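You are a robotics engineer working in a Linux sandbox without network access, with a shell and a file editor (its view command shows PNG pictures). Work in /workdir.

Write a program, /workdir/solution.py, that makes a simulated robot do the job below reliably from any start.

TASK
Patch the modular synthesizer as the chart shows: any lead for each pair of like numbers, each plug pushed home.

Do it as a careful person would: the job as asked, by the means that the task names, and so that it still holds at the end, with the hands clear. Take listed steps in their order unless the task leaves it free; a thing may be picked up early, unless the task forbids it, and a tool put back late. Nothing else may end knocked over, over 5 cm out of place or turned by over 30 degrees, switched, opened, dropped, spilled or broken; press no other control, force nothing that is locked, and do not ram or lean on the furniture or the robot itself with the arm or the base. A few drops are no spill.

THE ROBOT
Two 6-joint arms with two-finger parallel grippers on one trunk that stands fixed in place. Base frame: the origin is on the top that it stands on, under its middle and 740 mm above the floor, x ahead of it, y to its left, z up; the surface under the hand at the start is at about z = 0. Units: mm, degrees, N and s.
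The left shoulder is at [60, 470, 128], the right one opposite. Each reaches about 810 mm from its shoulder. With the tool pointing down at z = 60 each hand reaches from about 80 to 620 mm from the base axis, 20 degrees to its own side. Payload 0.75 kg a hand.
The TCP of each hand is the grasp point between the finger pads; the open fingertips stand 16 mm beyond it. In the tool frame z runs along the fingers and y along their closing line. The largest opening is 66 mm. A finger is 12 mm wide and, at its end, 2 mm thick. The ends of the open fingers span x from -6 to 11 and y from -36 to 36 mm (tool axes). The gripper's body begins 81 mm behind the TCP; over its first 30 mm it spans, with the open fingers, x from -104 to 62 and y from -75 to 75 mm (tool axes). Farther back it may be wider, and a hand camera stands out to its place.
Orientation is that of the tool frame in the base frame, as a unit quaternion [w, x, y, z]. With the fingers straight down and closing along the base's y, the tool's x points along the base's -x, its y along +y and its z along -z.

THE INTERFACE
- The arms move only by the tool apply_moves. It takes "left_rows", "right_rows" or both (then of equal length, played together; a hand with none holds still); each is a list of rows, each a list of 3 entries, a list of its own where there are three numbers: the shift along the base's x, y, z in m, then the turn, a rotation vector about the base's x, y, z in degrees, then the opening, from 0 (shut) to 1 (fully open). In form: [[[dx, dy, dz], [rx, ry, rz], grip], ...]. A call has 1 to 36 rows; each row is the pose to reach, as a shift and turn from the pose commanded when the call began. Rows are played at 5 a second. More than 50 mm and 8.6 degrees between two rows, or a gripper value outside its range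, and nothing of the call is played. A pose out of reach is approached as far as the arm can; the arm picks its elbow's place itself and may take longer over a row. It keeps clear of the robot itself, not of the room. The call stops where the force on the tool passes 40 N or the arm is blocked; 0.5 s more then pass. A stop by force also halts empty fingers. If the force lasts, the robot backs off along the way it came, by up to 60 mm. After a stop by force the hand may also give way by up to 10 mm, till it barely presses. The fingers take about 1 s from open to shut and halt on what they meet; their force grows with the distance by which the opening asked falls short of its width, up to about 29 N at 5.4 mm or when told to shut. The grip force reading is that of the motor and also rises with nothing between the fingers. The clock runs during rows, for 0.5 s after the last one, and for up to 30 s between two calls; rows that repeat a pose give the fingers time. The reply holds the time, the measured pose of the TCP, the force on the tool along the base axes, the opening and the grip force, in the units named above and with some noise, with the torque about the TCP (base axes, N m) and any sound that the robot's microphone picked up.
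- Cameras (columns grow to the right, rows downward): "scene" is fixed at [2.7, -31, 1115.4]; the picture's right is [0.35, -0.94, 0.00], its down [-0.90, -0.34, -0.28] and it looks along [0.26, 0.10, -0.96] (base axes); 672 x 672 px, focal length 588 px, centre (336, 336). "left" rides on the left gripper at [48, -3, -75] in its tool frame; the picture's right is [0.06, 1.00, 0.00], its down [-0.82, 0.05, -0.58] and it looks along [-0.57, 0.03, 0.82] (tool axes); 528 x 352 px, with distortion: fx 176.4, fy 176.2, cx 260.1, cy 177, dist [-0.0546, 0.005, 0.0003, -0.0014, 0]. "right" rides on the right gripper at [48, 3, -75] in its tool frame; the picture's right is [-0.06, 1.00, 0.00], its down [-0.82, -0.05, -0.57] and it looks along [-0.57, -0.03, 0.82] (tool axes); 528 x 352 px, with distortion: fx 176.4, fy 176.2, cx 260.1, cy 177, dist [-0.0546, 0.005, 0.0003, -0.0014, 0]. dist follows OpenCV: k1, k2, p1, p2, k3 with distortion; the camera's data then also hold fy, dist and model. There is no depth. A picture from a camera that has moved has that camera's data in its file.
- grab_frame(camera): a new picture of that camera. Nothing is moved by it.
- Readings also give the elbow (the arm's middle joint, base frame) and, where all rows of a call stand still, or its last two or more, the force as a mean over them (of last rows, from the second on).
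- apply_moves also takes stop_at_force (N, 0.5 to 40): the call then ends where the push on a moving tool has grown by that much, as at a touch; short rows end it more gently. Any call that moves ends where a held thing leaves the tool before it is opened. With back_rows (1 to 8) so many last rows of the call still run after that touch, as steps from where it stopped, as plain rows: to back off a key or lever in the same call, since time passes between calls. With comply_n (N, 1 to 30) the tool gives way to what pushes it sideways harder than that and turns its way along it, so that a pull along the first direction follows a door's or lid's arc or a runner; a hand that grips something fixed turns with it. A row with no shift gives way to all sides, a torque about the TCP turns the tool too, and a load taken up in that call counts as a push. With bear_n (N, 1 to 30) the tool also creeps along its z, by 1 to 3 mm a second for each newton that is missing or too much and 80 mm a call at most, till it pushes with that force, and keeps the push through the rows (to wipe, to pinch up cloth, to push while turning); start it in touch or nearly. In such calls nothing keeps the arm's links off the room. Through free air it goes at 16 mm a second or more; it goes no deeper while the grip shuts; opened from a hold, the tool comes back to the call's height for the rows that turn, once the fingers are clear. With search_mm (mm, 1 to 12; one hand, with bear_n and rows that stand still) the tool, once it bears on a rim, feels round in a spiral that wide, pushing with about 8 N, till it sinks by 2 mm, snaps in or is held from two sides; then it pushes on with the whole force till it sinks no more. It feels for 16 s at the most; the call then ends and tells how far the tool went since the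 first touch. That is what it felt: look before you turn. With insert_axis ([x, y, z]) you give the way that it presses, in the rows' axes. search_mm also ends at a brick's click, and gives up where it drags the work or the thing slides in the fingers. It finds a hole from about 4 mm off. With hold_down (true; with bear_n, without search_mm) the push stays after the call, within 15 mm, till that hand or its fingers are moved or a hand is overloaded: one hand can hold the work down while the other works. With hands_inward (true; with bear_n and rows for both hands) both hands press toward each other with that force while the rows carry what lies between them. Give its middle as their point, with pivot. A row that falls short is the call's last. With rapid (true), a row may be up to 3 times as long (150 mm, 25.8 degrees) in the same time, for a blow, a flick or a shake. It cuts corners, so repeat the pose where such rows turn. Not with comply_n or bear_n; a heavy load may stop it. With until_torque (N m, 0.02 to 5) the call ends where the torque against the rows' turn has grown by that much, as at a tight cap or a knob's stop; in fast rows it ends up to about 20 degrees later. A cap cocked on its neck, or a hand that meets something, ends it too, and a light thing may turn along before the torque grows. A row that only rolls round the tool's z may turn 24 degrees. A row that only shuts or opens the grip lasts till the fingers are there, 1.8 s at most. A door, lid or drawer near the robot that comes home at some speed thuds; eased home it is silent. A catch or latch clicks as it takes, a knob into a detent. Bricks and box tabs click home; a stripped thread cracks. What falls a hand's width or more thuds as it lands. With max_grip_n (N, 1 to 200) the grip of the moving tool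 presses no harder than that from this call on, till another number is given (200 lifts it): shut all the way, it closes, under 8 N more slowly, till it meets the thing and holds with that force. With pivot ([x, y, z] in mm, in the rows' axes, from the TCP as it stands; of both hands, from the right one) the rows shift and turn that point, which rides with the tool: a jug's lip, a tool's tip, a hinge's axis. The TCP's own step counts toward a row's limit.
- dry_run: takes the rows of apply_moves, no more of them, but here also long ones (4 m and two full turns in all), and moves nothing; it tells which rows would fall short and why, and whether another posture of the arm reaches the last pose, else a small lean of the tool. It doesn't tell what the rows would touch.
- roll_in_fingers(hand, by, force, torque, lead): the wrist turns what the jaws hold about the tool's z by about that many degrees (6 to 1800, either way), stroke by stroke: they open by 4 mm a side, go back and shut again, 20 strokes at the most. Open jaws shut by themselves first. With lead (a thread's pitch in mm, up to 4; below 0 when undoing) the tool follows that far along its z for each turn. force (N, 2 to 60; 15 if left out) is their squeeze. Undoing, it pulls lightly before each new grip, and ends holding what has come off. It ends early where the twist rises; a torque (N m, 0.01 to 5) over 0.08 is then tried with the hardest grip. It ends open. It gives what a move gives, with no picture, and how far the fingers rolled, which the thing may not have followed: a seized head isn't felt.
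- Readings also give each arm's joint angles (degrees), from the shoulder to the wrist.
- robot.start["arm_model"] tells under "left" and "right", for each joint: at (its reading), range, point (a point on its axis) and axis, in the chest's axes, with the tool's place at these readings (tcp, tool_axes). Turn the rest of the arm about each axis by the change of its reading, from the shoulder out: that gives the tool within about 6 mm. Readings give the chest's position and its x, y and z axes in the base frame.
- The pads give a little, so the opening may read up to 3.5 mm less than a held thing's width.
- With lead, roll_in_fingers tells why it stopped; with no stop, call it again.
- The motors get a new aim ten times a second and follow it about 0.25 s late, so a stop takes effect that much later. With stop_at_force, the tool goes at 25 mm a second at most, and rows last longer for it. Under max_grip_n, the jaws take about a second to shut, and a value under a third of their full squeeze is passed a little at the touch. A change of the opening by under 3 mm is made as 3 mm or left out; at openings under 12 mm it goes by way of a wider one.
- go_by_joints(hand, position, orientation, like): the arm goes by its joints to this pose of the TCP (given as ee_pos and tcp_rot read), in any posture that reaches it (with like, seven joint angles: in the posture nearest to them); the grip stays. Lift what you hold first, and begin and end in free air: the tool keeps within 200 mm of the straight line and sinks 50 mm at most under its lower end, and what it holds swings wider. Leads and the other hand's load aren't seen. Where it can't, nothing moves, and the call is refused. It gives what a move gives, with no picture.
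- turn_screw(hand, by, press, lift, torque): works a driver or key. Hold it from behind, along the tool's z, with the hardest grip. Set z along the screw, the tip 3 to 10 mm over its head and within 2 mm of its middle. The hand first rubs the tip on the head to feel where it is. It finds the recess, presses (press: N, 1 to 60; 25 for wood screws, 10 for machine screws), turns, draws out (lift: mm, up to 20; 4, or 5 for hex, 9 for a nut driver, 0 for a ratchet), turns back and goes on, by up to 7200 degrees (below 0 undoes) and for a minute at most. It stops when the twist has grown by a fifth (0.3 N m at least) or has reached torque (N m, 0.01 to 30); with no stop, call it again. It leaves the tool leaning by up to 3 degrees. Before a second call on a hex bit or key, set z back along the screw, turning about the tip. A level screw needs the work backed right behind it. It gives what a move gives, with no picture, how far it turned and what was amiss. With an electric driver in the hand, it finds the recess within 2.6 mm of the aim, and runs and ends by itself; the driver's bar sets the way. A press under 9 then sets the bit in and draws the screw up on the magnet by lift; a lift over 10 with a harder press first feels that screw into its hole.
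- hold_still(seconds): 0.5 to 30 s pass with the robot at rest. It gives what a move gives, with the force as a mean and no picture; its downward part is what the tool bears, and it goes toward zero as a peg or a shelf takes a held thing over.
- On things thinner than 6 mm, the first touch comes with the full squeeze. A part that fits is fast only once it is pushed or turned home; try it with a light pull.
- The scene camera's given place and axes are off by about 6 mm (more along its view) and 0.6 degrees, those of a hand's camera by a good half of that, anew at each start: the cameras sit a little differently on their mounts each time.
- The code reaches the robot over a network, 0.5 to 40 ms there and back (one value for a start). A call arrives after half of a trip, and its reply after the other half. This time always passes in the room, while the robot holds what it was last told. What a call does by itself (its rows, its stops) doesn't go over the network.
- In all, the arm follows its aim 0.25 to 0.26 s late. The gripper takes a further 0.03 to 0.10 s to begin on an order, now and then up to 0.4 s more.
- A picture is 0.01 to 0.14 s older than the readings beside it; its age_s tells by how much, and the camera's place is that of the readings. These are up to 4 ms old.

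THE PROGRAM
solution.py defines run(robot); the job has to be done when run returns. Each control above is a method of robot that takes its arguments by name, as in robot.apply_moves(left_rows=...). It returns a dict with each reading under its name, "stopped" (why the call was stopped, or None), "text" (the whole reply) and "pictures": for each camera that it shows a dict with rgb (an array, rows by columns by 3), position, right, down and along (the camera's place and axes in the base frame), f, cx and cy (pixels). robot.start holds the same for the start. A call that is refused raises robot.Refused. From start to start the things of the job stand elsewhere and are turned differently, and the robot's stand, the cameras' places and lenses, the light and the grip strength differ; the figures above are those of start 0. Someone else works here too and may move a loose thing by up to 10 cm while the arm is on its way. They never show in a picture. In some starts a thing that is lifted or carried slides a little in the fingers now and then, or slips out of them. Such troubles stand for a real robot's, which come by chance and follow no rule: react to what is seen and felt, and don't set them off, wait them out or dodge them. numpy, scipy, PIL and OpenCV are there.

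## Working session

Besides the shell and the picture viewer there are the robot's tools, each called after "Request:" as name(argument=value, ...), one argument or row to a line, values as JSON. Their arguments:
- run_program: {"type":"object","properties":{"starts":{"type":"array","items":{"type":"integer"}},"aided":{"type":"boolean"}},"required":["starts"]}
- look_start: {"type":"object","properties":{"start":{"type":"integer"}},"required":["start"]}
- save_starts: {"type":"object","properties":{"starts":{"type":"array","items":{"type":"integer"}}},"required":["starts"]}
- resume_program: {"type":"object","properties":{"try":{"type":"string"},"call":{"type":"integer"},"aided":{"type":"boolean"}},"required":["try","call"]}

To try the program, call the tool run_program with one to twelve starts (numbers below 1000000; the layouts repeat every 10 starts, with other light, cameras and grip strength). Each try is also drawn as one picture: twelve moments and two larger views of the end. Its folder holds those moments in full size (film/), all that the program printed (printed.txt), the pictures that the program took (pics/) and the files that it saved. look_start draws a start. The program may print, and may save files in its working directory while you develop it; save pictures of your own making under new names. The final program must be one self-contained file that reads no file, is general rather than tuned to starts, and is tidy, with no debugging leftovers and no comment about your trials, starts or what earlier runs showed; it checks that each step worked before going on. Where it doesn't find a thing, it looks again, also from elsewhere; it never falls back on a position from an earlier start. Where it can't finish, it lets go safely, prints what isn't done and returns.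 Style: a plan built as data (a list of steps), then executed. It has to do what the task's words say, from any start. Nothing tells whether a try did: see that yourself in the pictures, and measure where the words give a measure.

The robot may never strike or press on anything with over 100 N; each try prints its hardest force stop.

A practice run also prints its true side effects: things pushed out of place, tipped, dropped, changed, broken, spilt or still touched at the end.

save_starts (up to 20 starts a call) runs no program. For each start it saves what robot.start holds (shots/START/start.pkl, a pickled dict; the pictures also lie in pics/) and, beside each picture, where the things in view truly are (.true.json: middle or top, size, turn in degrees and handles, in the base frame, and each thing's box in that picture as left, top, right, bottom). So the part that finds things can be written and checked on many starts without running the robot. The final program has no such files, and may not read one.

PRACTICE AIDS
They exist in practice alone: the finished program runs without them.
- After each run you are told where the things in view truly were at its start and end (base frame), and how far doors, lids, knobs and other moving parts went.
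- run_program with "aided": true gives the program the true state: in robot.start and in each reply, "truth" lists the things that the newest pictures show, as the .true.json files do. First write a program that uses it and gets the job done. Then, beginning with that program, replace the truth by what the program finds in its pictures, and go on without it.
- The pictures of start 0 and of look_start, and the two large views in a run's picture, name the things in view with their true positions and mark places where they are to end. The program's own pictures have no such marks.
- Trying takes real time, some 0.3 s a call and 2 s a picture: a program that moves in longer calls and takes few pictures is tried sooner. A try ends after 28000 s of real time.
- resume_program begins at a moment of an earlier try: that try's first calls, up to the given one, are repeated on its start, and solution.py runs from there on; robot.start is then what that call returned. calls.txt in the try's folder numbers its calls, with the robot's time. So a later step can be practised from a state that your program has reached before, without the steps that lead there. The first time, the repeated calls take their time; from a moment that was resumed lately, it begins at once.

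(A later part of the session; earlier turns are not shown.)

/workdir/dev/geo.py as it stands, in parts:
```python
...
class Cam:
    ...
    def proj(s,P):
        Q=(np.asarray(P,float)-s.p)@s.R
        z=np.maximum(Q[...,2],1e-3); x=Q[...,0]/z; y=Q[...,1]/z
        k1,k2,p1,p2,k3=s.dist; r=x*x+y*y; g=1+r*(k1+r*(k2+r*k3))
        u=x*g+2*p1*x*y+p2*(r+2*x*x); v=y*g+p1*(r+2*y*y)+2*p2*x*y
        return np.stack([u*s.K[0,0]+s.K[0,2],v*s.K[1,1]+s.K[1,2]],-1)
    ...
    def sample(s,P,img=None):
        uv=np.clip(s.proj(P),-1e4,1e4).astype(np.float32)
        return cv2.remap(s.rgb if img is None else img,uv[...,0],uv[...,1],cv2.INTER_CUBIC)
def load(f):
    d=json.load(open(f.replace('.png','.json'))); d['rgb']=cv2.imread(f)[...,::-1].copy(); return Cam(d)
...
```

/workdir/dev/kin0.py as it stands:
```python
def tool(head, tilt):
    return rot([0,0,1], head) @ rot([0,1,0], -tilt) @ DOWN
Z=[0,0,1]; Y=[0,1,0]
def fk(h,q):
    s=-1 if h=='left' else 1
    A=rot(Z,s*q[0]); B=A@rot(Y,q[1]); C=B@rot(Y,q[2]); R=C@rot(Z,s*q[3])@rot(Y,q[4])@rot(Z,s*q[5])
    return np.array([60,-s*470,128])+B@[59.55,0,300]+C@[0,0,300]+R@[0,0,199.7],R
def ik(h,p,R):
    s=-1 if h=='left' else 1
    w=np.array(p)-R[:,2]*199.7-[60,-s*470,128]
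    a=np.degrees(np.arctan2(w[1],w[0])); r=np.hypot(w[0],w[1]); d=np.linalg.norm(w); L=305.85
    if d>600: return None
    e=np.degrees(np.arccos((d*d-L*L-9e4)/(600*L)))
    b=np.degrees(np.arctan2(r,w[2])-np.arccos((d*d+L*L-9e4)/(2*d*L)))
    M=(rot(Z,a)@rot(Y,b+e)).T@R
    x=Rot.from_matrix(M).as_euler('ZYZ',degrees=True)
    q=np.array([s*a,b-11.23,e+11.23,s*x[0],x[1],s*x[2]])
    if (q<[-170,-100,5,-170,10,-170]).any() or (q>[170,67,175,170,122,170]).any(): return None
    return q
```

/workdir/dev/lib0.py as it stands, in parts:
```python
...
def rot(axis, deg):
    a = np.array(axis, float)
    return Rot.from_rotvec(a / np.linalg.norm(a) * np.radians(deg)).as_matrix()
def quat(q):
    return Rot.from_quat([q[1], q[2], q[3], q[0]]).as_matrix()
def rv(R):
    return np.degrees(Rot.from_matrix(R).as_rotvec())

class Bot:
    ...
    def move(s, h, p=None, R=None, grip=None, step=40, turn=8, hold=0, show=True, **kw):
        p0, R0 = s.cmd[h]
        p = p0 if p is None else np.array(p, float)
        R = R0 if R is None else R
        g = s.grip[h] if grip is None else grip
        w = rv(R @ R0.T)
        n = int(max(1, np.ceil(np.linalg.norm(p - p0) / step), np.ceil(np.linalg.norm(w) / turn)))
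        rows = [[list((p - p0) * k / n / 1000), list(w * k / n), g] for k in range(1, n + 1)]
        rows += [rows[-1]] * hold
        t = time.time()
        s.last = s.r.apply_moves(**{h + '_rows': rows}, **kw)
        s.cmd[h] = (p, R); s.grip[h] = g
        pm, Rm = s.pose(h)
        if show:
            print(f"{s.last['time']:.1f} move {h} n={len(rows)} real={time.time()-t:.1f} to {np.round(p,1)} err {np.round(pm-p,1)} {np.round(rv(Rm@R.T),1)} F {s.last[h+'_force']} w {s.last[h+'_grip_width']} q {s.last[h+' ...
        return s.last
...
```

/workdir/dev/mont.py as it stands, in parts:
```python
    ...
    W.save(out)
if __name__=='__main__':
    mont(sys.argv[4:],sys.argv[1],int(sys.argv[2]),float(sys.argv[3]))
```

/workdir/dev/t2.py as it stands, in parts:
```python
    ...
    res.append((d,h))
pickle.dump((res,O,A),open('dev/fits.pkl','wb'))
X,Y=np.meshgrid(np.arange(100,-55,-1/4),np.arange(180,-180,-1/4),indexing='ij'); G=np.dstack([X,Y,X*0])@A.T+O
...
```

```bash
cd /workdir; cat > dev/t3.py <<'EOF'
from geo import *
exec(open('dev/lib0.py').read()); exec(open('dev/kin0.py').read())
from scipy.optimize import least_squares
from scipy import ndimage as ndi
import glob, copy, sys
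np.set_printoptions(precision=2,suppress=True,linewidth=200)
J=np.array([[x,(4.5-i)*32,0] for x in (20,-20) for i in range(10)])
COL=np.array([[205,170,40],[120,180,140],[215,135,85],[125,160,210],[200,195,200]],float)
def kern(step):
    t=np.arange(-9,9.01,step); r=np.hypot(*np.meshgrid(t,t))
    a=((r>3.5)&(r<6.3)).astype(np.float32); b=((r>6.7)&(r<9)).astype(np.float32); return b/b.sum()-a/a.sum()
def find(c,z=45):
    X,Y=np.meshgrid(np.arange(60,520.),np.arange(-330,330.),indexing='ij'); G=np.dstack([X,Y,X*0+z])
    im=c.sample(G); L=np.log(im.max(2).astype(np.float32)+30)
    s=cv2.filter2D(L,-1,kern(1)); pk=np.argwhere((s==ndi.maximum_filter(s,15))&(s>.35)&(ndi.minimum_filter(im.max(2),17)>0))
    P=pk[:,0]+1j*pk[:,1]; Jc=J[:,0]+1j*J[:,1]; best=(0,)
    bl=cv2.blur(im,(7,7)).astype(float)+1; ch=bl/bl.sum(2,keepdims=True); want=(COL/COL.sum(1,keepdims=True))[np.arange(20)%10//2]
    for a in P:
        for b in P:
            m=(b-a)/32j
            if not(.8<abs(m)<1.2 and abs(np.angle(m))<.9): continue
            for k in range(20):
                Q=a+(Jc-Jc[k])*m
                for it in range(3):
                    d=np.abs(Q[:,None]-P); ok=d.min(1)<7
                    if ok[:10].sum()<2 or ok[10:].sum()<2: break
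                    M=np.c_[J[:,:2],np.ones(20)]; Q=M@np.linalg.lstsq(M[ok],P[d.argmin(1)][ok],rcond=None)[0]
                else:
                    T=Q+13*m; i=np.clip(T.real.astype(int),0,459); j=np.clip(T.imag.astype(int),0,659)
                    sc=(ok*np.exp(-(np.linalg.norm(ch[i,j]-want,axis=1)/.1)**2)).sum()
                    if sc>best[0]: best=(sc,np.flatnonzero(ok),pk[d.argmin(1)][ok])
    if best[0]<4: return None
    return best[1],G[best[2][:,0],best[2][:,1]]
def rings(c,JW,A,S=9):
    g=np.arange(-S-9,S+9.01,.25); X,Y=np.meshgrid(g,g,indexing='ij'); G=np.dstack([X,Y,X*0])@A.T
    T=kern(.25); out=[]
    L=c.rgb.max(2).astype(np.float32)
    for k,P in enumerate(JW):
        v=P-c.p
        if v@c.R[:,2]<.4*np.linalg.norm(v) or -v[2]/(v@v)*176*13<4: continue
        w=c.sample(P+G,L); s=cv2.matchTemplate(w,T,cv2.TM_CCORR)/np.percentile(w+1,90)
        i,j=np.unravel_index(s.argmax(),s.shape); Q=P+A@np.array([i*.25-S,j*.25-S,0])
        if not(0<i<len(s)-1 and 0<j<len(s)-1): continue
        sub=lambda a,b,c:.5*(a-c)/(a-2*b+c)
        Q+=A@np.array([sub(*s[i-1:i+2,j]),sub(*s[i,j-1:j+2]),0])*.25
        uv=c.proj(Q+np.array([[8,0,0],[-8,0,0],[0,8,0],[0,-8,0]]))
        if s.max()>.35 and uv.min()>1 and (uv<np.array(c.rgb.shape[1::-1])-2).all() and np.percentile(w[i:i+73,j:j+73][T>0],5)>.4*np.percentile(w,90): out.append((k,c.proj(Q)))
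    return out
def fit(c,JW,o):
    k=[a for a,_ in o]; uv=np.array([b for _,b in o]); d=copy.copy(c)
    def f(x):
        d.p=c.p+x[:3]; d.R=Rot.from_rotvec(x[3:]/57.3).as_matrix()@c.R
        return np.r_[(d.proj(JW[k])-uv).ravel(),x*.01]
    r=least_squares(f,np.zeros(6),loss='soft_l1',f_scale=.5); e=f(r.x)[:-6]
    return d,np.sqrt(np.mean(e**2))
if __name__=='__main__':
  allr={}
  for st in (0,10,21):
    log=pickle.load(open(f'runs/004_start{st}/log.pkl','rb'))
    c=Cam(log[41][2]['pictures']['right']); k,W=find(c)
    m=np.linalg.lstsq(np.c_[J[k,0]+1j*J[k,1],np.ones(len(k))],W[:,0]+1j*W[:,1],rcond=None)[0]
    A=rot(Z,np.degrees(np.angle(m[0]))); O=np.array([m[1].real,m[1].imag,45]); JW=J@A.T+O
    print(st,O,np.degrees(np.angle(m[0])))
    res=[]; off={}
    for n,(t,h,r) in enumerate(log):
        if 'read' not in r: continue
        c=Cam(r['pictures'][h]); d=copy.copy(c)
        if h in off: d.R=c.R@off[h]
        f=find(d)
        if f is None: continue
        d,e=fit(d,JW,list(zip(f[0],d.proj(f[1]))))
        for S in (5,2):
            o=rings(d,JW,A,S)
            if len(o)<5: break
            d,e=fit(d,JW,o)
        if len(o)<5 or e>.4: continue
        off.setdefault(h,c.R.T@d.R)
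        c.rgb=d.rgb=None
        res.append(dict(n=n,h=h,c=c,d=d,o=o,read=r['read'],e=e,t=r['t'],prev=log[n-1][2].get('read')))
    print(len(res),np.median([x['e'] for x in res]))
    allr[st]=(res,O,A)
  pickle.dump(allr,open('dev/fits.pkl','wb'))
EOF
time python3 dev/t3.py; cat > dev/t4.py <<'EOF'
from t3 import *
allr=pickle.load(open('dev/fits.pkl','rb'))
res,O,A=allr[0]
for x in res:
    h,c,d,rd=x['h'],x['c'],x['d'],x['read']
    if h!='left': continue
    p=np.array(rd[h+'_ee_pos']); R=quat(rd[h+'_tcp_rot']); q=np.delete(rd[h+'_joint angles'],2)
    D=d.R@c.R.T; pt=d.p+D@(p-c.p); Rt=D@R; qt=ik(h,pt,Rt); pf,Rf=fk(h,q)
    print(x['n'],len(x['o']),q.round(0),'dp',(pt-p).round(1),'tool',(R.T@rv(D)).round(1),'dq',None if qt is None else (qt-q).round(1),'fk',(pf-p).round(1))
EOF
python3 dev/t4.py
```

```text
0 [274.15  31.55  45.  ] 23.23301410609217
66 0.028874263185603613
10 [278.93  35.23  45.  ] 22.899340346216626
70 0.03001439445753335
21 [277.12 -34.78  45.  ] -14.125659082829683
76 0.028515711987133756
2 17 [48. 21. 82. 18. 93. 50.] dp [41.2 15.7 -7.6] tool [-4.1 -4.8  2.7] dq [-2.5  3.5 -5.  -6.9  1.9 -5. ] fk [-0.3 -0.1  0.2]
3 10 [52. 25. 74. 13. 87. 68.] dp [-5.1 -5.9  2.3] tool [ -3.2 -12.5   3.1] dq [  6.3  -0.8  -0.3 -12.4  -1.    4.2] fk [ 0.2 -0.2 -0.1]
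12 8 [ 61.   1. 101.   4.  74. -31.] dp [-7.8 -4.2 -0.8] tool [-10.    5.3   5.2] dq [  7.7   0.2   0.2 -12.4  -0.1   6. ] fk [0.1 0.3 0.1]
13 16 [ 64.   8.  96.   7.  59. -20.] dp [36.4 16.  -4.8] tool [-4.5  1.4  6.1] dq [-3.4  0.5  0.1 -4.2 -0.8 -7.2] fk [0.3 0.2 0.2]
14 15 [ 61.   4. 103.  13.  54. -31.] dp [35.5 17.3 -6. ] tool [-3.8  2.1  6.5] dq [-3.7  0.7 -0.2 -3.9 -0.4 -7.7] fk [ 0.1  0.2 -0.4]
15 14 [65.  3. 98. -1. 69.  6.] dp [37.9 13.6 -2.1] tool [-5.5 -1.   5.2] dq [-3.2  0.5 -0.  -5.5 -1.5 -6.2] fk [-0.2  0.4 -0.3]
16 9 [ 50. -19. 122.  18.  58. 134.] dp [41.7 17.2 -4.7] tool [ 3.4 -3.7  6.2] dq [-5.7  3.1 -2.8 -3.9  1.1 -9.4] fk [-0.2 -0.  -0.1]
17 6 [ 40.   3. 102.  28.  72.  94.] dp [-9.3 -2.7  0.5] tool [  3.7 -11.1   6.5] dq [  7.4  -2.5   0.3 -13.1  -3.2   5.5] fk [ 0.1 -0.   0.2]
18 5 [ 36. -12. 130.  43.  60.  83.] dp [-6.6  2.3 -7.6] tool [ 2.  -8.7  7.7] dq [  6.6  -2.3   0.2 -11.1  -4.7   4.9] fk [ 0.2  0.1 -0.5]
19 9 [ 36.   9. 102.  40.  76.  74.] dp [-9.1 -0.5 -3.4] tool [  0.4 -11.5   5.8] dq [  6.   -3.    0.3 -11.3  -4.1   3.8] fk [ 0.2  0.1 -0.2]
20 10 [ 44.  -1. 109.  30.  64. 102.] dp [39.4 18.2 -9.1] tool [ 0.9 -5.3  5.6] dq [-3.8  3.5 -4.  -5.9  2.1 -6.1] fk [-0.1 -0.3  0.4]
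21 6 [60. 22. 73. -4. 84. 69.] dp [-2.  -7.5  1.2] tool [-2.7 -8.6  3.8] dq [ 4.5  0.9 -0.9 -9.1  0.2  1.5] fk [ 0.1  0.1 -0.1]
22 10 [54. 20. 84. 16. 79. 80.] dp [ 0.9 -3.1 -4.6] tool [-0.9 -9.4  4.1] dq [ 4.2  0.4 -1.  -9.5 -0.8  2.1] fk [-0.4 -0.2  0.4]
23 20 [65. 31. 64.  0. 86. 82.] dp [40.4 10.  -3.4] tool [-0.9 -6.2  3.6] dq [-2.2  1.9 -2.3 -6.3  0.  -5.3] fk [-0.4 -0.2  0.3]
24 19 [61. 24. 75.  8. 85. 70.] dp [41.1 11.9 -5.3] tool [-2.1 -5.8  3.7] dq [-2.4  2.1 -2.7 -6.3  0.5 -5.5] fk [-0.1 -0.2 -0.1]
25 13 [53. 18. 82.  6. 88. 44.] dp [40.9 13.8 -3.9] tool [-4.3 -4.4  3.4] dq [-2.4  2.7 -3.7 -6.4  0.6 -5.5] fk [ 0.2  0.3 -0.2]
26 5 [ 79.  19.  91. -36.  52.  70.] dp [ -7.1 -10.5   2.4] tool [-1.1 -4.5  6.5] dq [ 2.6  1.2 -0.3 -6.9  0.3  0.2] fk [-0.3  0.  -0.1]
27 8 [ 70.  -3. 121. -27.  20.  35.] dp [25.3  9.8 -2.3] tool [-1.1 -1.6  8.4] dq [ -4.4   0.2   1.2   0.7  -3.8 -11.8] fk [-0.6 -0.1  0.1]
28 10 [ 65.  -1. 115. -17.  28.  26.] dp [28.   9.9 -1.8] tool [-2.  -1.7  8. ] dq [-3.9  0.5  0.7 -0.9 -3.2 -9.9] fk [0.3 0.1 0.1]
29 10 [ 84.  10. 106. -46.  55.  90.] dp [28.9  1.8  3.9] tool [ 0.4 -5.2  6.4] dq [-2.8 -0.2  2.1 -7.7 -3.6 -2.7] fk [-0.2  0.3  0.3]
30 5 [ 70.  11.  97. -21.  44.  40.] dp [-7.8 -7.6 -0.1] tool [-3.3 -3.4  7.6] dq [ 3.4  0.6  0.6 -9.5 -0.1  2.5] fk [-0.4 -0.1 -0.3]
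31 9 [ 59.  22.  77.  -2.  87. -30.] dp [ 4.5  0.1 -2.5] tool [-4.4  2.3  3.6] dq [ 1.7  0.3  0.3 -4.8 -0.8 -1.5] fk [0.1 0.2 0.6]
33 8 [ 58.  -0. 105.   4.  68. -22.] dp [-7.6 -3.6  1.5] tool [-10.5   3.2   5.9] dq [  7.6  -0.4   0.5 -12.8  -0.2   6.5] fk [-0.  -0.1  0. ]
34 5 [ 68.  -2. 106. -12.  54.  29.] dp [-3.3 -5.6  0.2] tool [-4.4 -2.9  6.8] dq [ 3.7  0.5  0.4 -8.2 -0.2  1.7] fk [ 0.2  0.  -0.2]
35 7 [60. 14. 85.  0. 78.  4.] dp [-4.4 -4.5  0.7] tool [-9.3 -1.1  4.5] dq [ 5.2  0.1  0.3 -9.8 -0.3  2.7] fk [ 0.4  0.2 -0.1]
36 10 [ 48.  -8. 121.  33.  39. 126.] dp [35.5 16.8 -7.1] tool [ 1.9 -3.1  7.4] dq [-5.   2.9 -3.1 -3.   2.6 -9.1] fk [ 0.  -0.2 -0.2]
37 12 [ 36.  -8. 127.  51.  41.  97.] dp [32.6 17.9 -9.3] tool [ 0.2 -3.9  7.2] dq [-4.7  4.1 -4.5 -5.6  3.4 -6.4] fk [ 0.  -0.2  0.2]
38 5 [ 37. -18. 132.  32.  50. 112.] dp [38.  19.1 -6.7] tool [ 1.5 -4.2  6.8] dq [-5.4  4.6 -4.3 -4.4  2.1 -8.9] fk [-0.4  0.1 -0.3]
39 11 [ 30.  -7. 125.  51.  51.  89.] dp [ 33.   19.2 -10.5] tool [-0.3 -4.7  6.6] dq [-4.1  4.5 -5.2 -6.4  3.1 -5.3] fk [ 0.1 -0.1 -0.1]
40 8 [ 35.   1. 112.  42.  71.  77.] dp [-7.3  1.1 -6.8] tool [ 0.5 -9.7  6.2] dq [  5.4  -2.    0.  -10.   -3.6   3. ] fk [0.3 0.  0.3]
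real	0m30.938s
user	0m30.129s
sys	0m1.504s
```

```bash
cd /workdir; python3 - <<'EOF'
s=open('dev/t3.py').read()
s=s.replace("""                    T=Q+13*m; i=np.clip(T.real.astype(int),0,459); j=np.clip(T.imag.astype(int),0,659)
                    sc=(ok*np.exp(-(np.linalg.norm(ch[i,j]-want,axis=1)/.1)**2)).sum()
""","""                    T=Q[10:]+(Q[:10]-Q[10:])*np.array([-.55,.35,1.4,2.1,2.5])[:,None]; i=np.clip(T.real.astype(int),0,459); j=np.clip(T.imag.astype(int),0,659)
                    like=np.exp(-(np.linalg.norm(ch[i,j]-want[:10],axis=2)/.08)**2)*(bl[i,j].max(2)>60); V=bl[i,j].max(2)
                    sc=(ok*np.tile(like[1],2)).sum()+like[[0,2,4]].sum()+((V[3]<.6*V[2])*like[2]).sum()
""").replace("best[0]<4","best[0]<8").replace("(s>.35)&","(s>.25)&")
open('dev/t3.py','w').write(s)
EOF
time python3 dev/t3.py; python3 dev/t4.py | sed 's/fk.*//'
```

```text
0 [235.52  15.69  45.  ] 22.950437026096047
76 0.03215157158129088
10 [239.65  19.19  45.  ] 22.99395585353815
77 0.033155929484592034
21 [238.1  -23.55  45.  ] -14.362036513507913
79 0.03289055273993543
2 17 [48. 21. 82. 18. 93. 50.] dp [ 3.1 -0.4 -7.6] tool [-4.2 -4.8  3. ] dq [ 2.4  0.8 -0.9 -5.7 -0.6 -1. ] 
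3 10 [52. 25. 74. 13. 87. 68.] dp [-43.8 -22.    2.5] tool [ -3.2 -12.7   3.4] dq [ 11.5  -1.8   1.3 -12.3  -1.7   9.1] 
4 10 [ 59.  41.  46.  11. 105.  44.] dp [ 1.4 -4.4 -7.2] tool [-4.2 -3.9  1.9] dq [ 2.1  1.6 -1.9 -5.5  0.2 -1.1] 
6 7 [ 78.  10. 111. -61.  48.  97.] dp [-13.1 -15.9   3.9] tool [ 1.4 -4.6  7. ] dq [ 3.3  1.4 -0.1 -6.8  1.2  0.4] 
7 8 [ 71.  10. 103. -20.  27.  30.] dp [-12.7  -6.1  -3.2] tool [-1.7 -1.7  8.3] dq [  3.    0.4   1.  -10.2  -0.7   3.2] 
8 7 [ 71.  21.  84. -21.  51.  43.] dp [-8.  -7.4  0.1] tool [-2.8 -3.4  7. ] dq [ 2.9  0.5  0.5 -7.4 -0.4  0.5] 
9 7 [ 75.  -2. 122. -57.  41.  88.] dp [-11.9 -13.7   3.5] tool [ 0.6 -4.1  7.5] dq [ 3.7  1.1  0.3 -7.4  1.4  1.3] 
10 8 [ 80.   8. 108. -54.  52.  90.] dp [-11.9 -14.8   4.4] tool [ 0.8 -5.   6.8] dq [ 3.3  1.4 -0.1 -6.9  1.   0.5] 
11 13 [ 58.  12.  92.  -0.  79. -28.] dp [ 2.1 -0.3 -1.4] tool [-5.3  2.4  4.5] dq [ 2.6  0.   0.6 -5.7 -0.8 -0.6] 
12 16 [ 61.   1. 101.   4.  74. -31.] dp [ 2.   0.7 -2.8] tool [-4.9  2.6  5. ] dq [ 2.8  0.   0.5 -6.  -0.8 -0.5] 
13 16 [ 64.   8.  96.   7.  59. -20.] dp [-2.   0.1 -4.8] tool [-4.4  1.4  6.3] dq [ 2.6 -0.   0.9 -6.2 -1.2 -0.7] 
14 15 [ 61.   4. 103.  13.  54. -31.] dp [-2.9  1.4 -6. ] tool [-3.7  2.1  6.8] dq [ 2.6 -0.3  1.  -6.4 -1.5 -0.5] 
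15 14 [65.  3. 98. -1. 69.  6.] dp [-0.3 -2.2 -2.1] tool [-5.5 -1.   5.5] dq [ 3.2  0.2  0.4 -6.6 -0.8  0.2] 
16 9 [ 50. -19. 122.  18.  58. 134.] dp [ 4.   1.4 -4.7] tool [ 3.3 -3.7  6.4] dq [ 2.8  0.7 -0.6 -6.9 -0.5 -0.2] 
17 10 [ 40.   3. 102.  28.  72.  94.] dp [ 2.5  2.2 -8.5] tool [ 0.1 -5.9  5.1] dq [ 2.4  0.6 -0.7 -6.3 -0.7 -0.9] 
18 9 [ 36. -12. 130.  43.  60.  83.] dp [ -1.1   5.1 -10.8] tool [-0.9 -5.2  6. ] dq [ 2.4  0.4 -0.5 -6.1 -1.1 -0.9] 
19 15 [ 36.   9. 102.  40.  76.  74.] dp [ -0.6   3.3 -12.2] tool [-2.  -5.8  4.5] dq [ 2.2  0.5 -0.7 -6.  -0.8 -1.1] 
20 10 [ 44.  -1. 109.  30.  64. 102.] dp [ 1.4  2.2 -9.1] tool [ 0.8 -5.3  5.9] dq [ 2.4  0.6 -0.5 -6.4 -0.8 -0.8] 
21 8 [60. 22. 73. -4. 84. 69.] dp [ 1.8 -5.7 -1.6] tool [-1.9 -5.7  4.1] dq [ 2.7  1.  -0.9 -6.1 -0.2 -0.7] 
22 10 [54. 20. 84. 16. 79. 80.] dp [-36.9 -18.7  -4.9] tool [-1.  -8.9  4.4] dq [ 9.1 -0.4  0.4 -8.8 -1.9  6.4] 
23 20 [65. 31. 64.  0. 86. 82.] dp [ 1.7 -6.  -3.4] tool [-0.9 -6.2  3.9] dq [ 2.5  1.5 -1.7 -6.3  0.3 -0.8] 
24 19 [61. 24. 75.  8. 85. 70.] dp [ 2.6 -4.1 -5.3] tool [-2.2 -5.8  4. ] dq [ 2.5  1.1 -1.1 -6.  -0.3 -0.9] 
25 13 [53. 18. 82.  6. 88. 44.] dp [ 2.8 -2.4 -3.9] tool [-4.4 -4.4  3.6] dq [ 2.7  0.7 -0.6 -5.8 -0.5 -0.7] 
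26 9 [ 79.  19.  91. -36.  52.  70.] dp [ -9.6 -10.8   2.3] tool [-1.1 -4.7  6.9] dq [ 3.   1.1 -0.1 -7.2  0.4  0.3] 
28 10 [ 65.  -1. 115. -17.  28.  26.] dp [-10.3  -6.1  -1.8] tool [-1.8 -1.7  8.2] dq [ 3.2  0.2  1.1 -9.6 -0.8  3.1] 
29 10 [ 84.  10. 106. -46.  55.  90.] dp [ -9.6 -14.    3.9] tool [ 0.6 -5.2  6.6] dq [ 3.2  1.6 -0.5 -6.7  0.9  0.3] 
30 9 [ 70.  11.  97. -21.  44.  40.] dp [-8.3 -7.2 -0.1] tool [-2.5 -3.1  7.4] dq [ 3.1  0.4  0.8 -8.1 -0.6  1.4] 
31 17 [ 59.  22.  77.  -2.  87. -30.] dp [ 1.5 -1.  -1.2] tool [-5.3  2.7  3.7] dq [ 2.5  0.1  0.4 -5.8 -0.7 -0.8] 
32 7 [64.  9. 98. -6. 56. 20.] dp [-3.6 -4.2 -0.9] tool [-4.4 -2.   6.7] dq [ 3.   0.2  0.4 -6.9 -0.7  0.3] 
33 13 [ 58.  -0. 105.   4.  68. -22.] dp [ 1.1  0.5 -2.5] tool [-5.   1.8  5.5] dq [ 2.9 -0.   0.5 -6.2 -0.8 -0.2] 
34 10 [ 68.  -2. 106. -12.  54.  29.] dp [-3.7 -5.1  0. ] tool [-3.8 -2.8  6.7] dq [ 3.4  0.3  0.6 -7.3 -0.6  0.9] 
35 10 [60. 14. 85.  0. 78.  4.] dp [-0.1 -2.3 -1.7] tool [-6.  -0.7  4.6] dq [ 3.1  0.2  0.3 -6.4 -0.7 -0.2] 
36 10 [ 48.  -8. 121.  33.  39. 126.] dp [-2.6  0.7 -7.1] tool [ 1.7 -3.1  7.7] dq [ 2.2  0.3 -0.2 -6.8 -0.7 -0.6] 
37 12 [ 36.  -8. 127.  51.  41.  97.] dp [-5.2  1.7 -9.3] tool [-0.  -3.9  7.4] dq [ 2.   0.2 -0.1 -6.3 -0.9 -1.1] 
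38 5 [ 37. -18. 132.  32.  50. 112.] dp [ 0.4  3.2 -6.7] tool [ 1.4 -4.2  7.1] dq [ 2.5  0.5 -0.6 -6.6 -0.7 -0.6] 
39 11 [ 30.  -7. 125.  51.  51.  89.] dp [ -4.8   3.1 -10.5] tool [-0.4 -4.7  6.8] dq [ 2.1  0.1 -0.2 -6.2 -1.  -1.2] 
40 14 [ 35.   1. 112.  42.  71.  77.] dp [ -1.    4.  -12.1] tool [-1.7 -5.7  5. ] dq [ 2.2  0.6 -0.6 -6.  -0.8 -1.1] 
real	0m35.377s
user	0m34.554s
sys	0m1.522s
```

```bash
cd /workdir; cat > dev/t5.py <<'EOF'
from t3 import *
allr=pickle.load(open('dev/fits.pkl','rb'))
def RZ(a):
    a=np.radians(a);c,s=np.cos(a),np.sin(a);M=np.zeros(np.shape(a)+(3,3));M[...,0,0]=M[...,1,1]=c;M[...,1,0]=s;M[...,0,1]=-s;M[...,2,2]=1;return M
def RY(a):
    a=np.radians(a);c,s=np.cos(a),np.sin(a);M=np.zeros(np.shape(a)+(3,3));M[...,0,0]=M[...,2,2]=c;M[...,0,2]=s;M[...,2,0]=-s;M[...,1,1]=1;return M
def chain(h,q,dl=(0,0,0)):
    s=-1 if h=='left' else 1
    A=RZ(s*q[:,0]);B=A@RY(q[:,1]);C=B@RY(q[:,2]);D=C@RZ(s*q[:,3]);E=D@RY(q[:,4]);R=E@RZ(s*q[:,5])
    sh=np.array([60,-s*470,128.])+0*q[:,:3]; el=sh+B@[59.55,0,300+dl[0]]; w=el+C@[0,0,300+dl[1]]; p=w+R@[0,0,199.7+dl[2]]
    ax=[s*A[:,:,2],B[:,:,1],C[:,:,1],s*D[:,:,2],E[:,:,1],s*R[:,:,2]]; pt=[sh,sh,el,w,w,w]
    ms=[(1,.8,sh*.3+el*.7),(2,.85,el*.45+w*.55),(5,.85,w+R@[-8,0,105])]
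    tau=np.array([sum(np.cross(c-pt[j],[0,0,-9.81*m/1000])[:,None,:]@ax[j][:,:,None] for k,m,c in ms if k>=j)[:,0,0] for j in range(6)]).T
    return p,R,tau
for st,(res,O,A) in allr.items():
  D={}
  for h in ('left','right'):
    X=[x for x in res if x['h']==h and np.linalg.norm(x['d'].p-x['c'].p)<28 and len(x['o'])>=7]
    q=np.array([np.delete(x['read'][h+'_joint angles'],2) for x in X])
    qp=np.array([np.delete((x['prev'] or x['read'])[h+'_joint angles'],2) for x in X])
    p,R,tau=chain(h,q)
    cp=np.array([x['c'].p for x in X]);cR=np.array([x['c'].R for x in X])
    mp=np.einsum('nij,ni->nj',R,cp-p); mR=R.transpose(0,2,1)@cR
    D[h]=(q,tau,mp,mR,np.array([x['d'].p for x in X]),np.array([x['d'].R for x in X]),np.sign(q-qp))
    print(st,h,len(X),'mount',mp.mean(0),mp.std(0),Rot.from_matrix(mR).mean().as_euler('zyx',degrees=True))
  for name,use in [('off',[1,1,0,0,0,0,0]),('grav',[1,1,1,0,0,0,0]),('gback',[1,1,1,1,0,0,0]),('dir',[1,1,1,1,1,0,0]),('len',[1,1,1,0,0,1,0]),('base',[1,1,1,0,0,1,1]),('all',[1]*7)]:
    def f(x,full=False):
        out=[]
        for i,h in enumerate(D):
            q,tau,mp,mR,dp,dR,sg=D[h]; a=x[4+42*i:46+42*i].reshape(7,6)*np.array(use)[:,None]
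            p,R,_=chain(h,q+a[0]+a[2]*tau+a[3]*np.tanh(tau/.02)+a[4]*sg,a[5])
            cp=p+np.einsum('nij,nj->ni',R,mp+a[1,:3]); cR=R@Rot.from_rotvec(a[1,3:]/57.3).as_matrix()@mR
            B=Rot.from_rotvec(a[6,3:]/57.3).as_matrix(); s0=np.array([60,470-940*i,0]); cp=(cp-s0)@B.T+s0+a[6,:3]; cR=B@cR
            S=RZ(x[3]); tp=(dp-O)@S.T+O+x[:3]; tR=S@dR
            out.append(np.c_[cp+cR[:,:,2]*100-tp-tR[:,:,2]*100,2*np.degrees(Rot.from_matrix(cR@tR.transpose(0,2,1)).as_rotvec())])
        if full: return out
        pr=np.r_[[.01]*4,np.tile(np.r_[[.05]*6,[.1]*3,[.6]*3,[.3]*6,[.5]*12,[.1]*6,[.1]*3,[1]*3],2)]
        return np.r_[np.concatenate(out).ravel(),x*pr]
    r=least_squares(f,np.zeros(88),loss='soft_l1',f_scale=.5)
    print('  ',name,[np.sqrt((o**2).mean(0)) for o in f(r.x,True)],'synth',O+r.x[:3],round(np.degrees(np.arctan2(A[1,0],A[0,0]))+r.x[3],2))
    if name in('all',): print(np.hstack(r.x[4:].reshape(2,7,6)))
EOF
time python3 dev/t5.py
```

```text
0 left 34 mount [ 48.72  -1.91 -73.97] [0.21 0.2  0.23] [ 85.66 -35.02  -2.47]
0 right 36 mount [ 47.68   2.87 -74.56] [0.19 0.18 0.25] [ 94.21 -35.02   2.43]
   off [array([0.43, 0.52, 0.53, 0.34, 0.57, 0.28]), array([0.38, 0.28, 0.33, 0.14, 0.26, 0.11])] synth [235.43  15.1   51.47] 22.12
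   grav [array([0.34, 0.58, 0.55, 0.35, 0.51, 0.17]), array([0.36, 0.27, 0.31, 0.13, 0.23, 0.07])] synth [236.19  15.26  50.96] 22.14
   gback [array([0.34, 0.58, 0.55, 0.34, 0.51, 0.17]), array([0.38, 0.26, 0.3 , 0.14, 0.22, 0.08])] synth [236.18  15.29  50.99] 22.13
   dir [array([0.34, 0.53, 0.51, 0.36, 0.48, 0.2 ]), array([0.35, 0.26, 0.3 , 0.14, 0.22, 0.08])] synth [236.35  15.15  51.13] 22.12
   len [array([0.31, 0.55, 0.45, 0.38, 0.39, 0.16]), array([0.25, 0.25, 0.31, 0.1 , 0.18, 0.07])] synth [236.78  14.77  50.72] 22.11
   base [array([0.21, 0.16, 0.21, 0.12, 0.23, 0.07]), array([0.15, 0.16, 0.21, 0.09, 0.14, 0.06])] synth [233.83  14.82  52.  ] 22.48
   all [array([0.18, 0.15, 0.21, 0.12, 0.24, 0.07]), array([0.15, 0.16, 0.19, 0.09, 0.13, 0.06])] synth [233.95  14.75  51.82] 22.47
[[ 1.87  0.31 -0.09 -5.32 -0.2  -2.01 -0.97 -0.52  0.31  1.73  1.09 -0.78]
 [ 1.79 -2.61 -3.18 -0.02 -0.25  0.07 -2.04  1.39  0.2  -0.24 -0.15 -0.03]
 [-0.    0.03 -0.06 -0.25 -0.11  0.01  0.    0.04 -0.05 -0.06 -0.19 -0.  ]
 [ 0.    0.   -0.    0.03  0.01  0.13  0.   -0.01  0.   -0.02  0.01 -0.09]
 [-0.01 -0.    0.    0.01 -0.01 -0.    0.   -0.01 -0.01  0.01 -0.    0.01]
 [-0.42  0.34 -3.18 -0.   -0.    0.   -0.88  0.39  0.2   0.    0.   -0.  ]
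 [-0.02 -2.06 -0.73  0.21 -0.62 -0.    0.03  2.07  0.66  0.22  0.08 -0.  ]]
10 left 34 mount [ 48.65  -1.89 -73.94] [0.19 0.19 0.19] [ 85.78 -35.07  -2.44]
10 right 39 mount [ 47.74   2.89 -74.65] [0.21 0.18 0.26] [ 94.28 -35.07   2.44]
   off [array([0.4 , 0.47, 0.49, 0.33, 0.54, 0.26]), array([5.44, 2.22, 0.29, 0.34, 0.61, 0.1 ])] synth [235.08  15.17  50.47] 22.11
   grav [array([0.31, 0.48, 0.53, 0.35, 0.5 , 0.19]), array([5.43, 2.24, 0.29, 0.3 , 0.63, 0.08])] synth [235.68  15.21  50.12] 22.13
   gback [array([0.31, 0.48, 0.53, 0.35, 0.49, 0.19]), array([5.43, 2.23, 0.28, 0.3 , 0.62, 0.08])] synth [235.67  15.25  50.17] 22.13
   dir [array([0.32, 0.44, 0.5 , 0.36, 0.45, 0.22]), array([5.39, 2.24, 0.28, 0.3 , 0.62, 0.08])] synth [235.8   15.17  50.34] 22.12
   len [array([0.29, 0.46, 0.42, 0.38, 0.36, 0.17]), array([5.45, 2.23, 0.3 , 0.27, 0.62, 0.08])] synth [236.19  14.9   49.98] 22.11
   base [array([0.18, 0.12, 0.21, 0.11, 0.17, 0.06]), array([5.42, 2.25, 0.17, 0.25, 0.61, 0.07])] synth [233.81  14.56  50.96] 22.34
   all [array([0.16, 0.11, 0.21, 0.11, 0.18, 0.05]), array([5.42, 2.24, 0.17, 0.25, 0.6 , 0.07])] synth [233.89  14.46  50.86] 22.33
[[ 2.02  0.27 -0.11 -5.25 -0.21 -2.2  -1.05 -0.44  0.38  1.74  1.08 -0.78]
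 [ 0.5  -2.41 -3.16 -0.05 -0.18  0.07  1.7  -2.1   0.76 -0.48  0.03  0.05]
 [-0.    0.03 -0.05 -0.22  0.    0.    0.    0.04 -0.07  0.01 -0.22 -0.  ]
 [ 0.    0.   -0.    0.03 -0.01  0.04  0.   -0.    0.   -0.03  0.03 -0.07]
 [-0.01  0.    0.01  0.    0.   -0.01 -0.   -0.01  0.    0.    0.    0.  ]
 [-0.41  0.35 -3.16 -0.   -0.   -0.   -0.82  0.37  0.76  0.   -0.    0.  ]
 [ 1.18 -1.91 -0.96  0.19 -0.61 -0.   -1.12  1.97  0.9   0.24  0.15 -0.  ]]
21 left 20 mount [ 48.63  -1.91 -73.93] [0.21 0.17 0.28] [ 85.76 -35.09  -2.41]
21 right 39 mount [ 47.74   2.91 -74.66] [0.25 0.19 0.24] [ 94.24 -35.09   2.45]
   off [array([0.45, 0.21, 0.28, 0.17, 0.32, 0.12]), array([0.38, 0.34, 0.26, 0.29, 0.3 , 0.25])] synth [253.25  -1.22  44.05] -15.59
   grav [array([0.34, 0.16, 0.25, 0.11, 0.27, 0.07]), array([0.42, 0.34, 0.22, 0.2 , 0.32, 0.22])] synth [252.81  -1.95  45.42] -15.64
   gback [array([0.33, 0.16, 0.25, 0.11, 0.28, 0.07]), array([0.41, 0.34, 0.22, 0.19, 0.33, 0.2 ])] synth [252.83  -1.95  45.46] -15.64
   dir [array([0.29, 0.17, 0.22, 0.13, 0.26, 0.09]), array([0.4 , 0.35, 0.22, 0.19, 0.32, 0.2 ])] synth [252.9   -1.94  45.52] -15.65
   len [array([0.28, 0.2 , 0.19, 0.11, 0.25, 0.06]), array([0.36, 0.31, 0.21, 0.19, 0.3 , 0.21])] synth [252.65  -1.43  43.43] -15.62
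   base [array([0.23, 0.12, 0.19, 0.1 , 0.2 , 0.04]), array([0.3 , 0.24, 0.15, 0.16, 0.24, 0.17])] synth [252.19  -2.65  43.84] -15.81
   all [array([0.2 , 0.13, 0.17, 0.1 , 0.19, 0.06]), array([0.3 , 0.24, 0.15, 0.16, 0.24, 0.16])] synth [252.34  -2.51  43.98] -15.81
[[-0.79  0.44 -0.72  2.73 -1.53 -0.1   0.41  0.01  0.39 -0.94 -3.35  2.21]
 [-5.25  0.98  0.58  0.18 -0.59 -0.03 -3.32  3.12  0.98 -0.21 -0.22 -0.07]
 [-0.   -0.03 -0.01 -0.19  0.02  0.    0.    0.03 -0.06 -0.15 -0.28 -0.02]
 [-0.    0.   -0.01 -0.01 -0.01  0.01 -0.    0.    0.   -0.02  0.02 -0.28]
 [ 0.02  0.01  0.   -0.    0.    0.   -0.    0.   -0.   -0.01 -0.   -0.01]
 [ 0.13  0.04  0.58 -0.   -0.   -0.   -0.62  1.15  0.98 -0.   -0.   -0.  ]
 [-0.01  1.58 -0.47 -0.05  0.05  0.   -0.13 -1.8   0.48  0.05 -0.34  0.  ]]
real	0m36.324s
user	1m11.025s
sys	0m0.112s
```

```bash
cd /workdir; cat > dev/t6.py <<'EOF'
from t3 import *
src=open('dev/t5.py').read(); exec(src[src.index('def RZ'):src.index('for st,')])
for st in (0,10,21):
    log=pickle.load(open(f'runs/004_start{st}/log.pkl','rb'))
    for h in ('left','right'):
        X=[r for t,c,r in log if c==h]
        q=np.array([np.delete(x['read'][h+'_joint angles'],2) for x in X])
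        _,_,tau=chain(h,q)
        def err(x):
            qc=np.array([(lambda z: z if z is not None else qq)(ik(h,r['cmd'][0]+x[:3],r['cmd'][1]@Rot.from_rotvec(x[3:6]/57.3).as_matrix())) for r,qq in zip(X,q)])
            return (q-qc)[1:],np.clip(np.diff(qc,axis=0)/1.5,-1,1)
        def f(x):
            e,s=err(x); return (e+x[6:12]*s-x[12:18]*tau[1:]).ravel()
        r=least_squares(lambda x:np.r_[f(x),x*.01],np.zeros(18),loss='soft_l1',f_scale=.2)
        print(st,h,'off',r.x[:6],'fric',r.x[6:12],'sag',r.x[12:],'res',np.median(np.abs(f(r.x).reshape(-1,6)),0))
EOF
python3 dev/t6.py
```

```text
0 left off [ 0.69 -0.19  4.42  0.5  -0.81 -0.09] fric [0.19 0.54 0.44 0.09 0.11 0.23] sag [ 0.    0.1   0.21  0.37  0.27 -5.48] res [0.11 0.11 0.12 0.1  0.07 0.15]
0 right off [-0.75 -1.53 11.71 -1.37 -0.68 -0.07] fric [0.16 0.6  0.4  0.11 0.06 0.26] sag [0.   0.15 0.12 0.47 0.25 0.98] res [0.09 0.12 0.14 0.12 0.16 0.22]
10 left off [-0.55  1.1   5.33  0.58 -0.75 -0.06] fric [0.19 0.62 0.46 0.08 0.13 0.24] sag [ 0.    0.15  0.13  0.54  0.02 -9.18] res [0.09 0.11 0.11 0.18 0.12 0.15]
10 right off [-0.74 -0.92 11.35 -1.44 -0.58 -0.12] fric [0.18 0.59 0.43 0.16 0.1  0.29] sag [-0.    0.14  0.15  0.62 -0.13 -0.83] res [0.1  0.12 0.14 0.1  0.13 0.11]
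21 left off [ 0.48  0.75  7.47  0.97 -0.77 -0.08] fric [0.25 0.6  0.4  0.09 0.1  0.37] sag [-0.    0.15  0.13  0.39  0.53 -5.87] res [0.09 0.08 0.11 0.14 0.14 0.12]
21 right off [-0.48 -0.87 10.02 -1.27 -0.74 -0.02] fric [0.21 0.62 0.51 0.13 0.07 0.28] sag [-0.    0.14  0.15  0.44  0.05  4.43] res [0.08 0.11 0.14 0.1  0.14 0.11]
```

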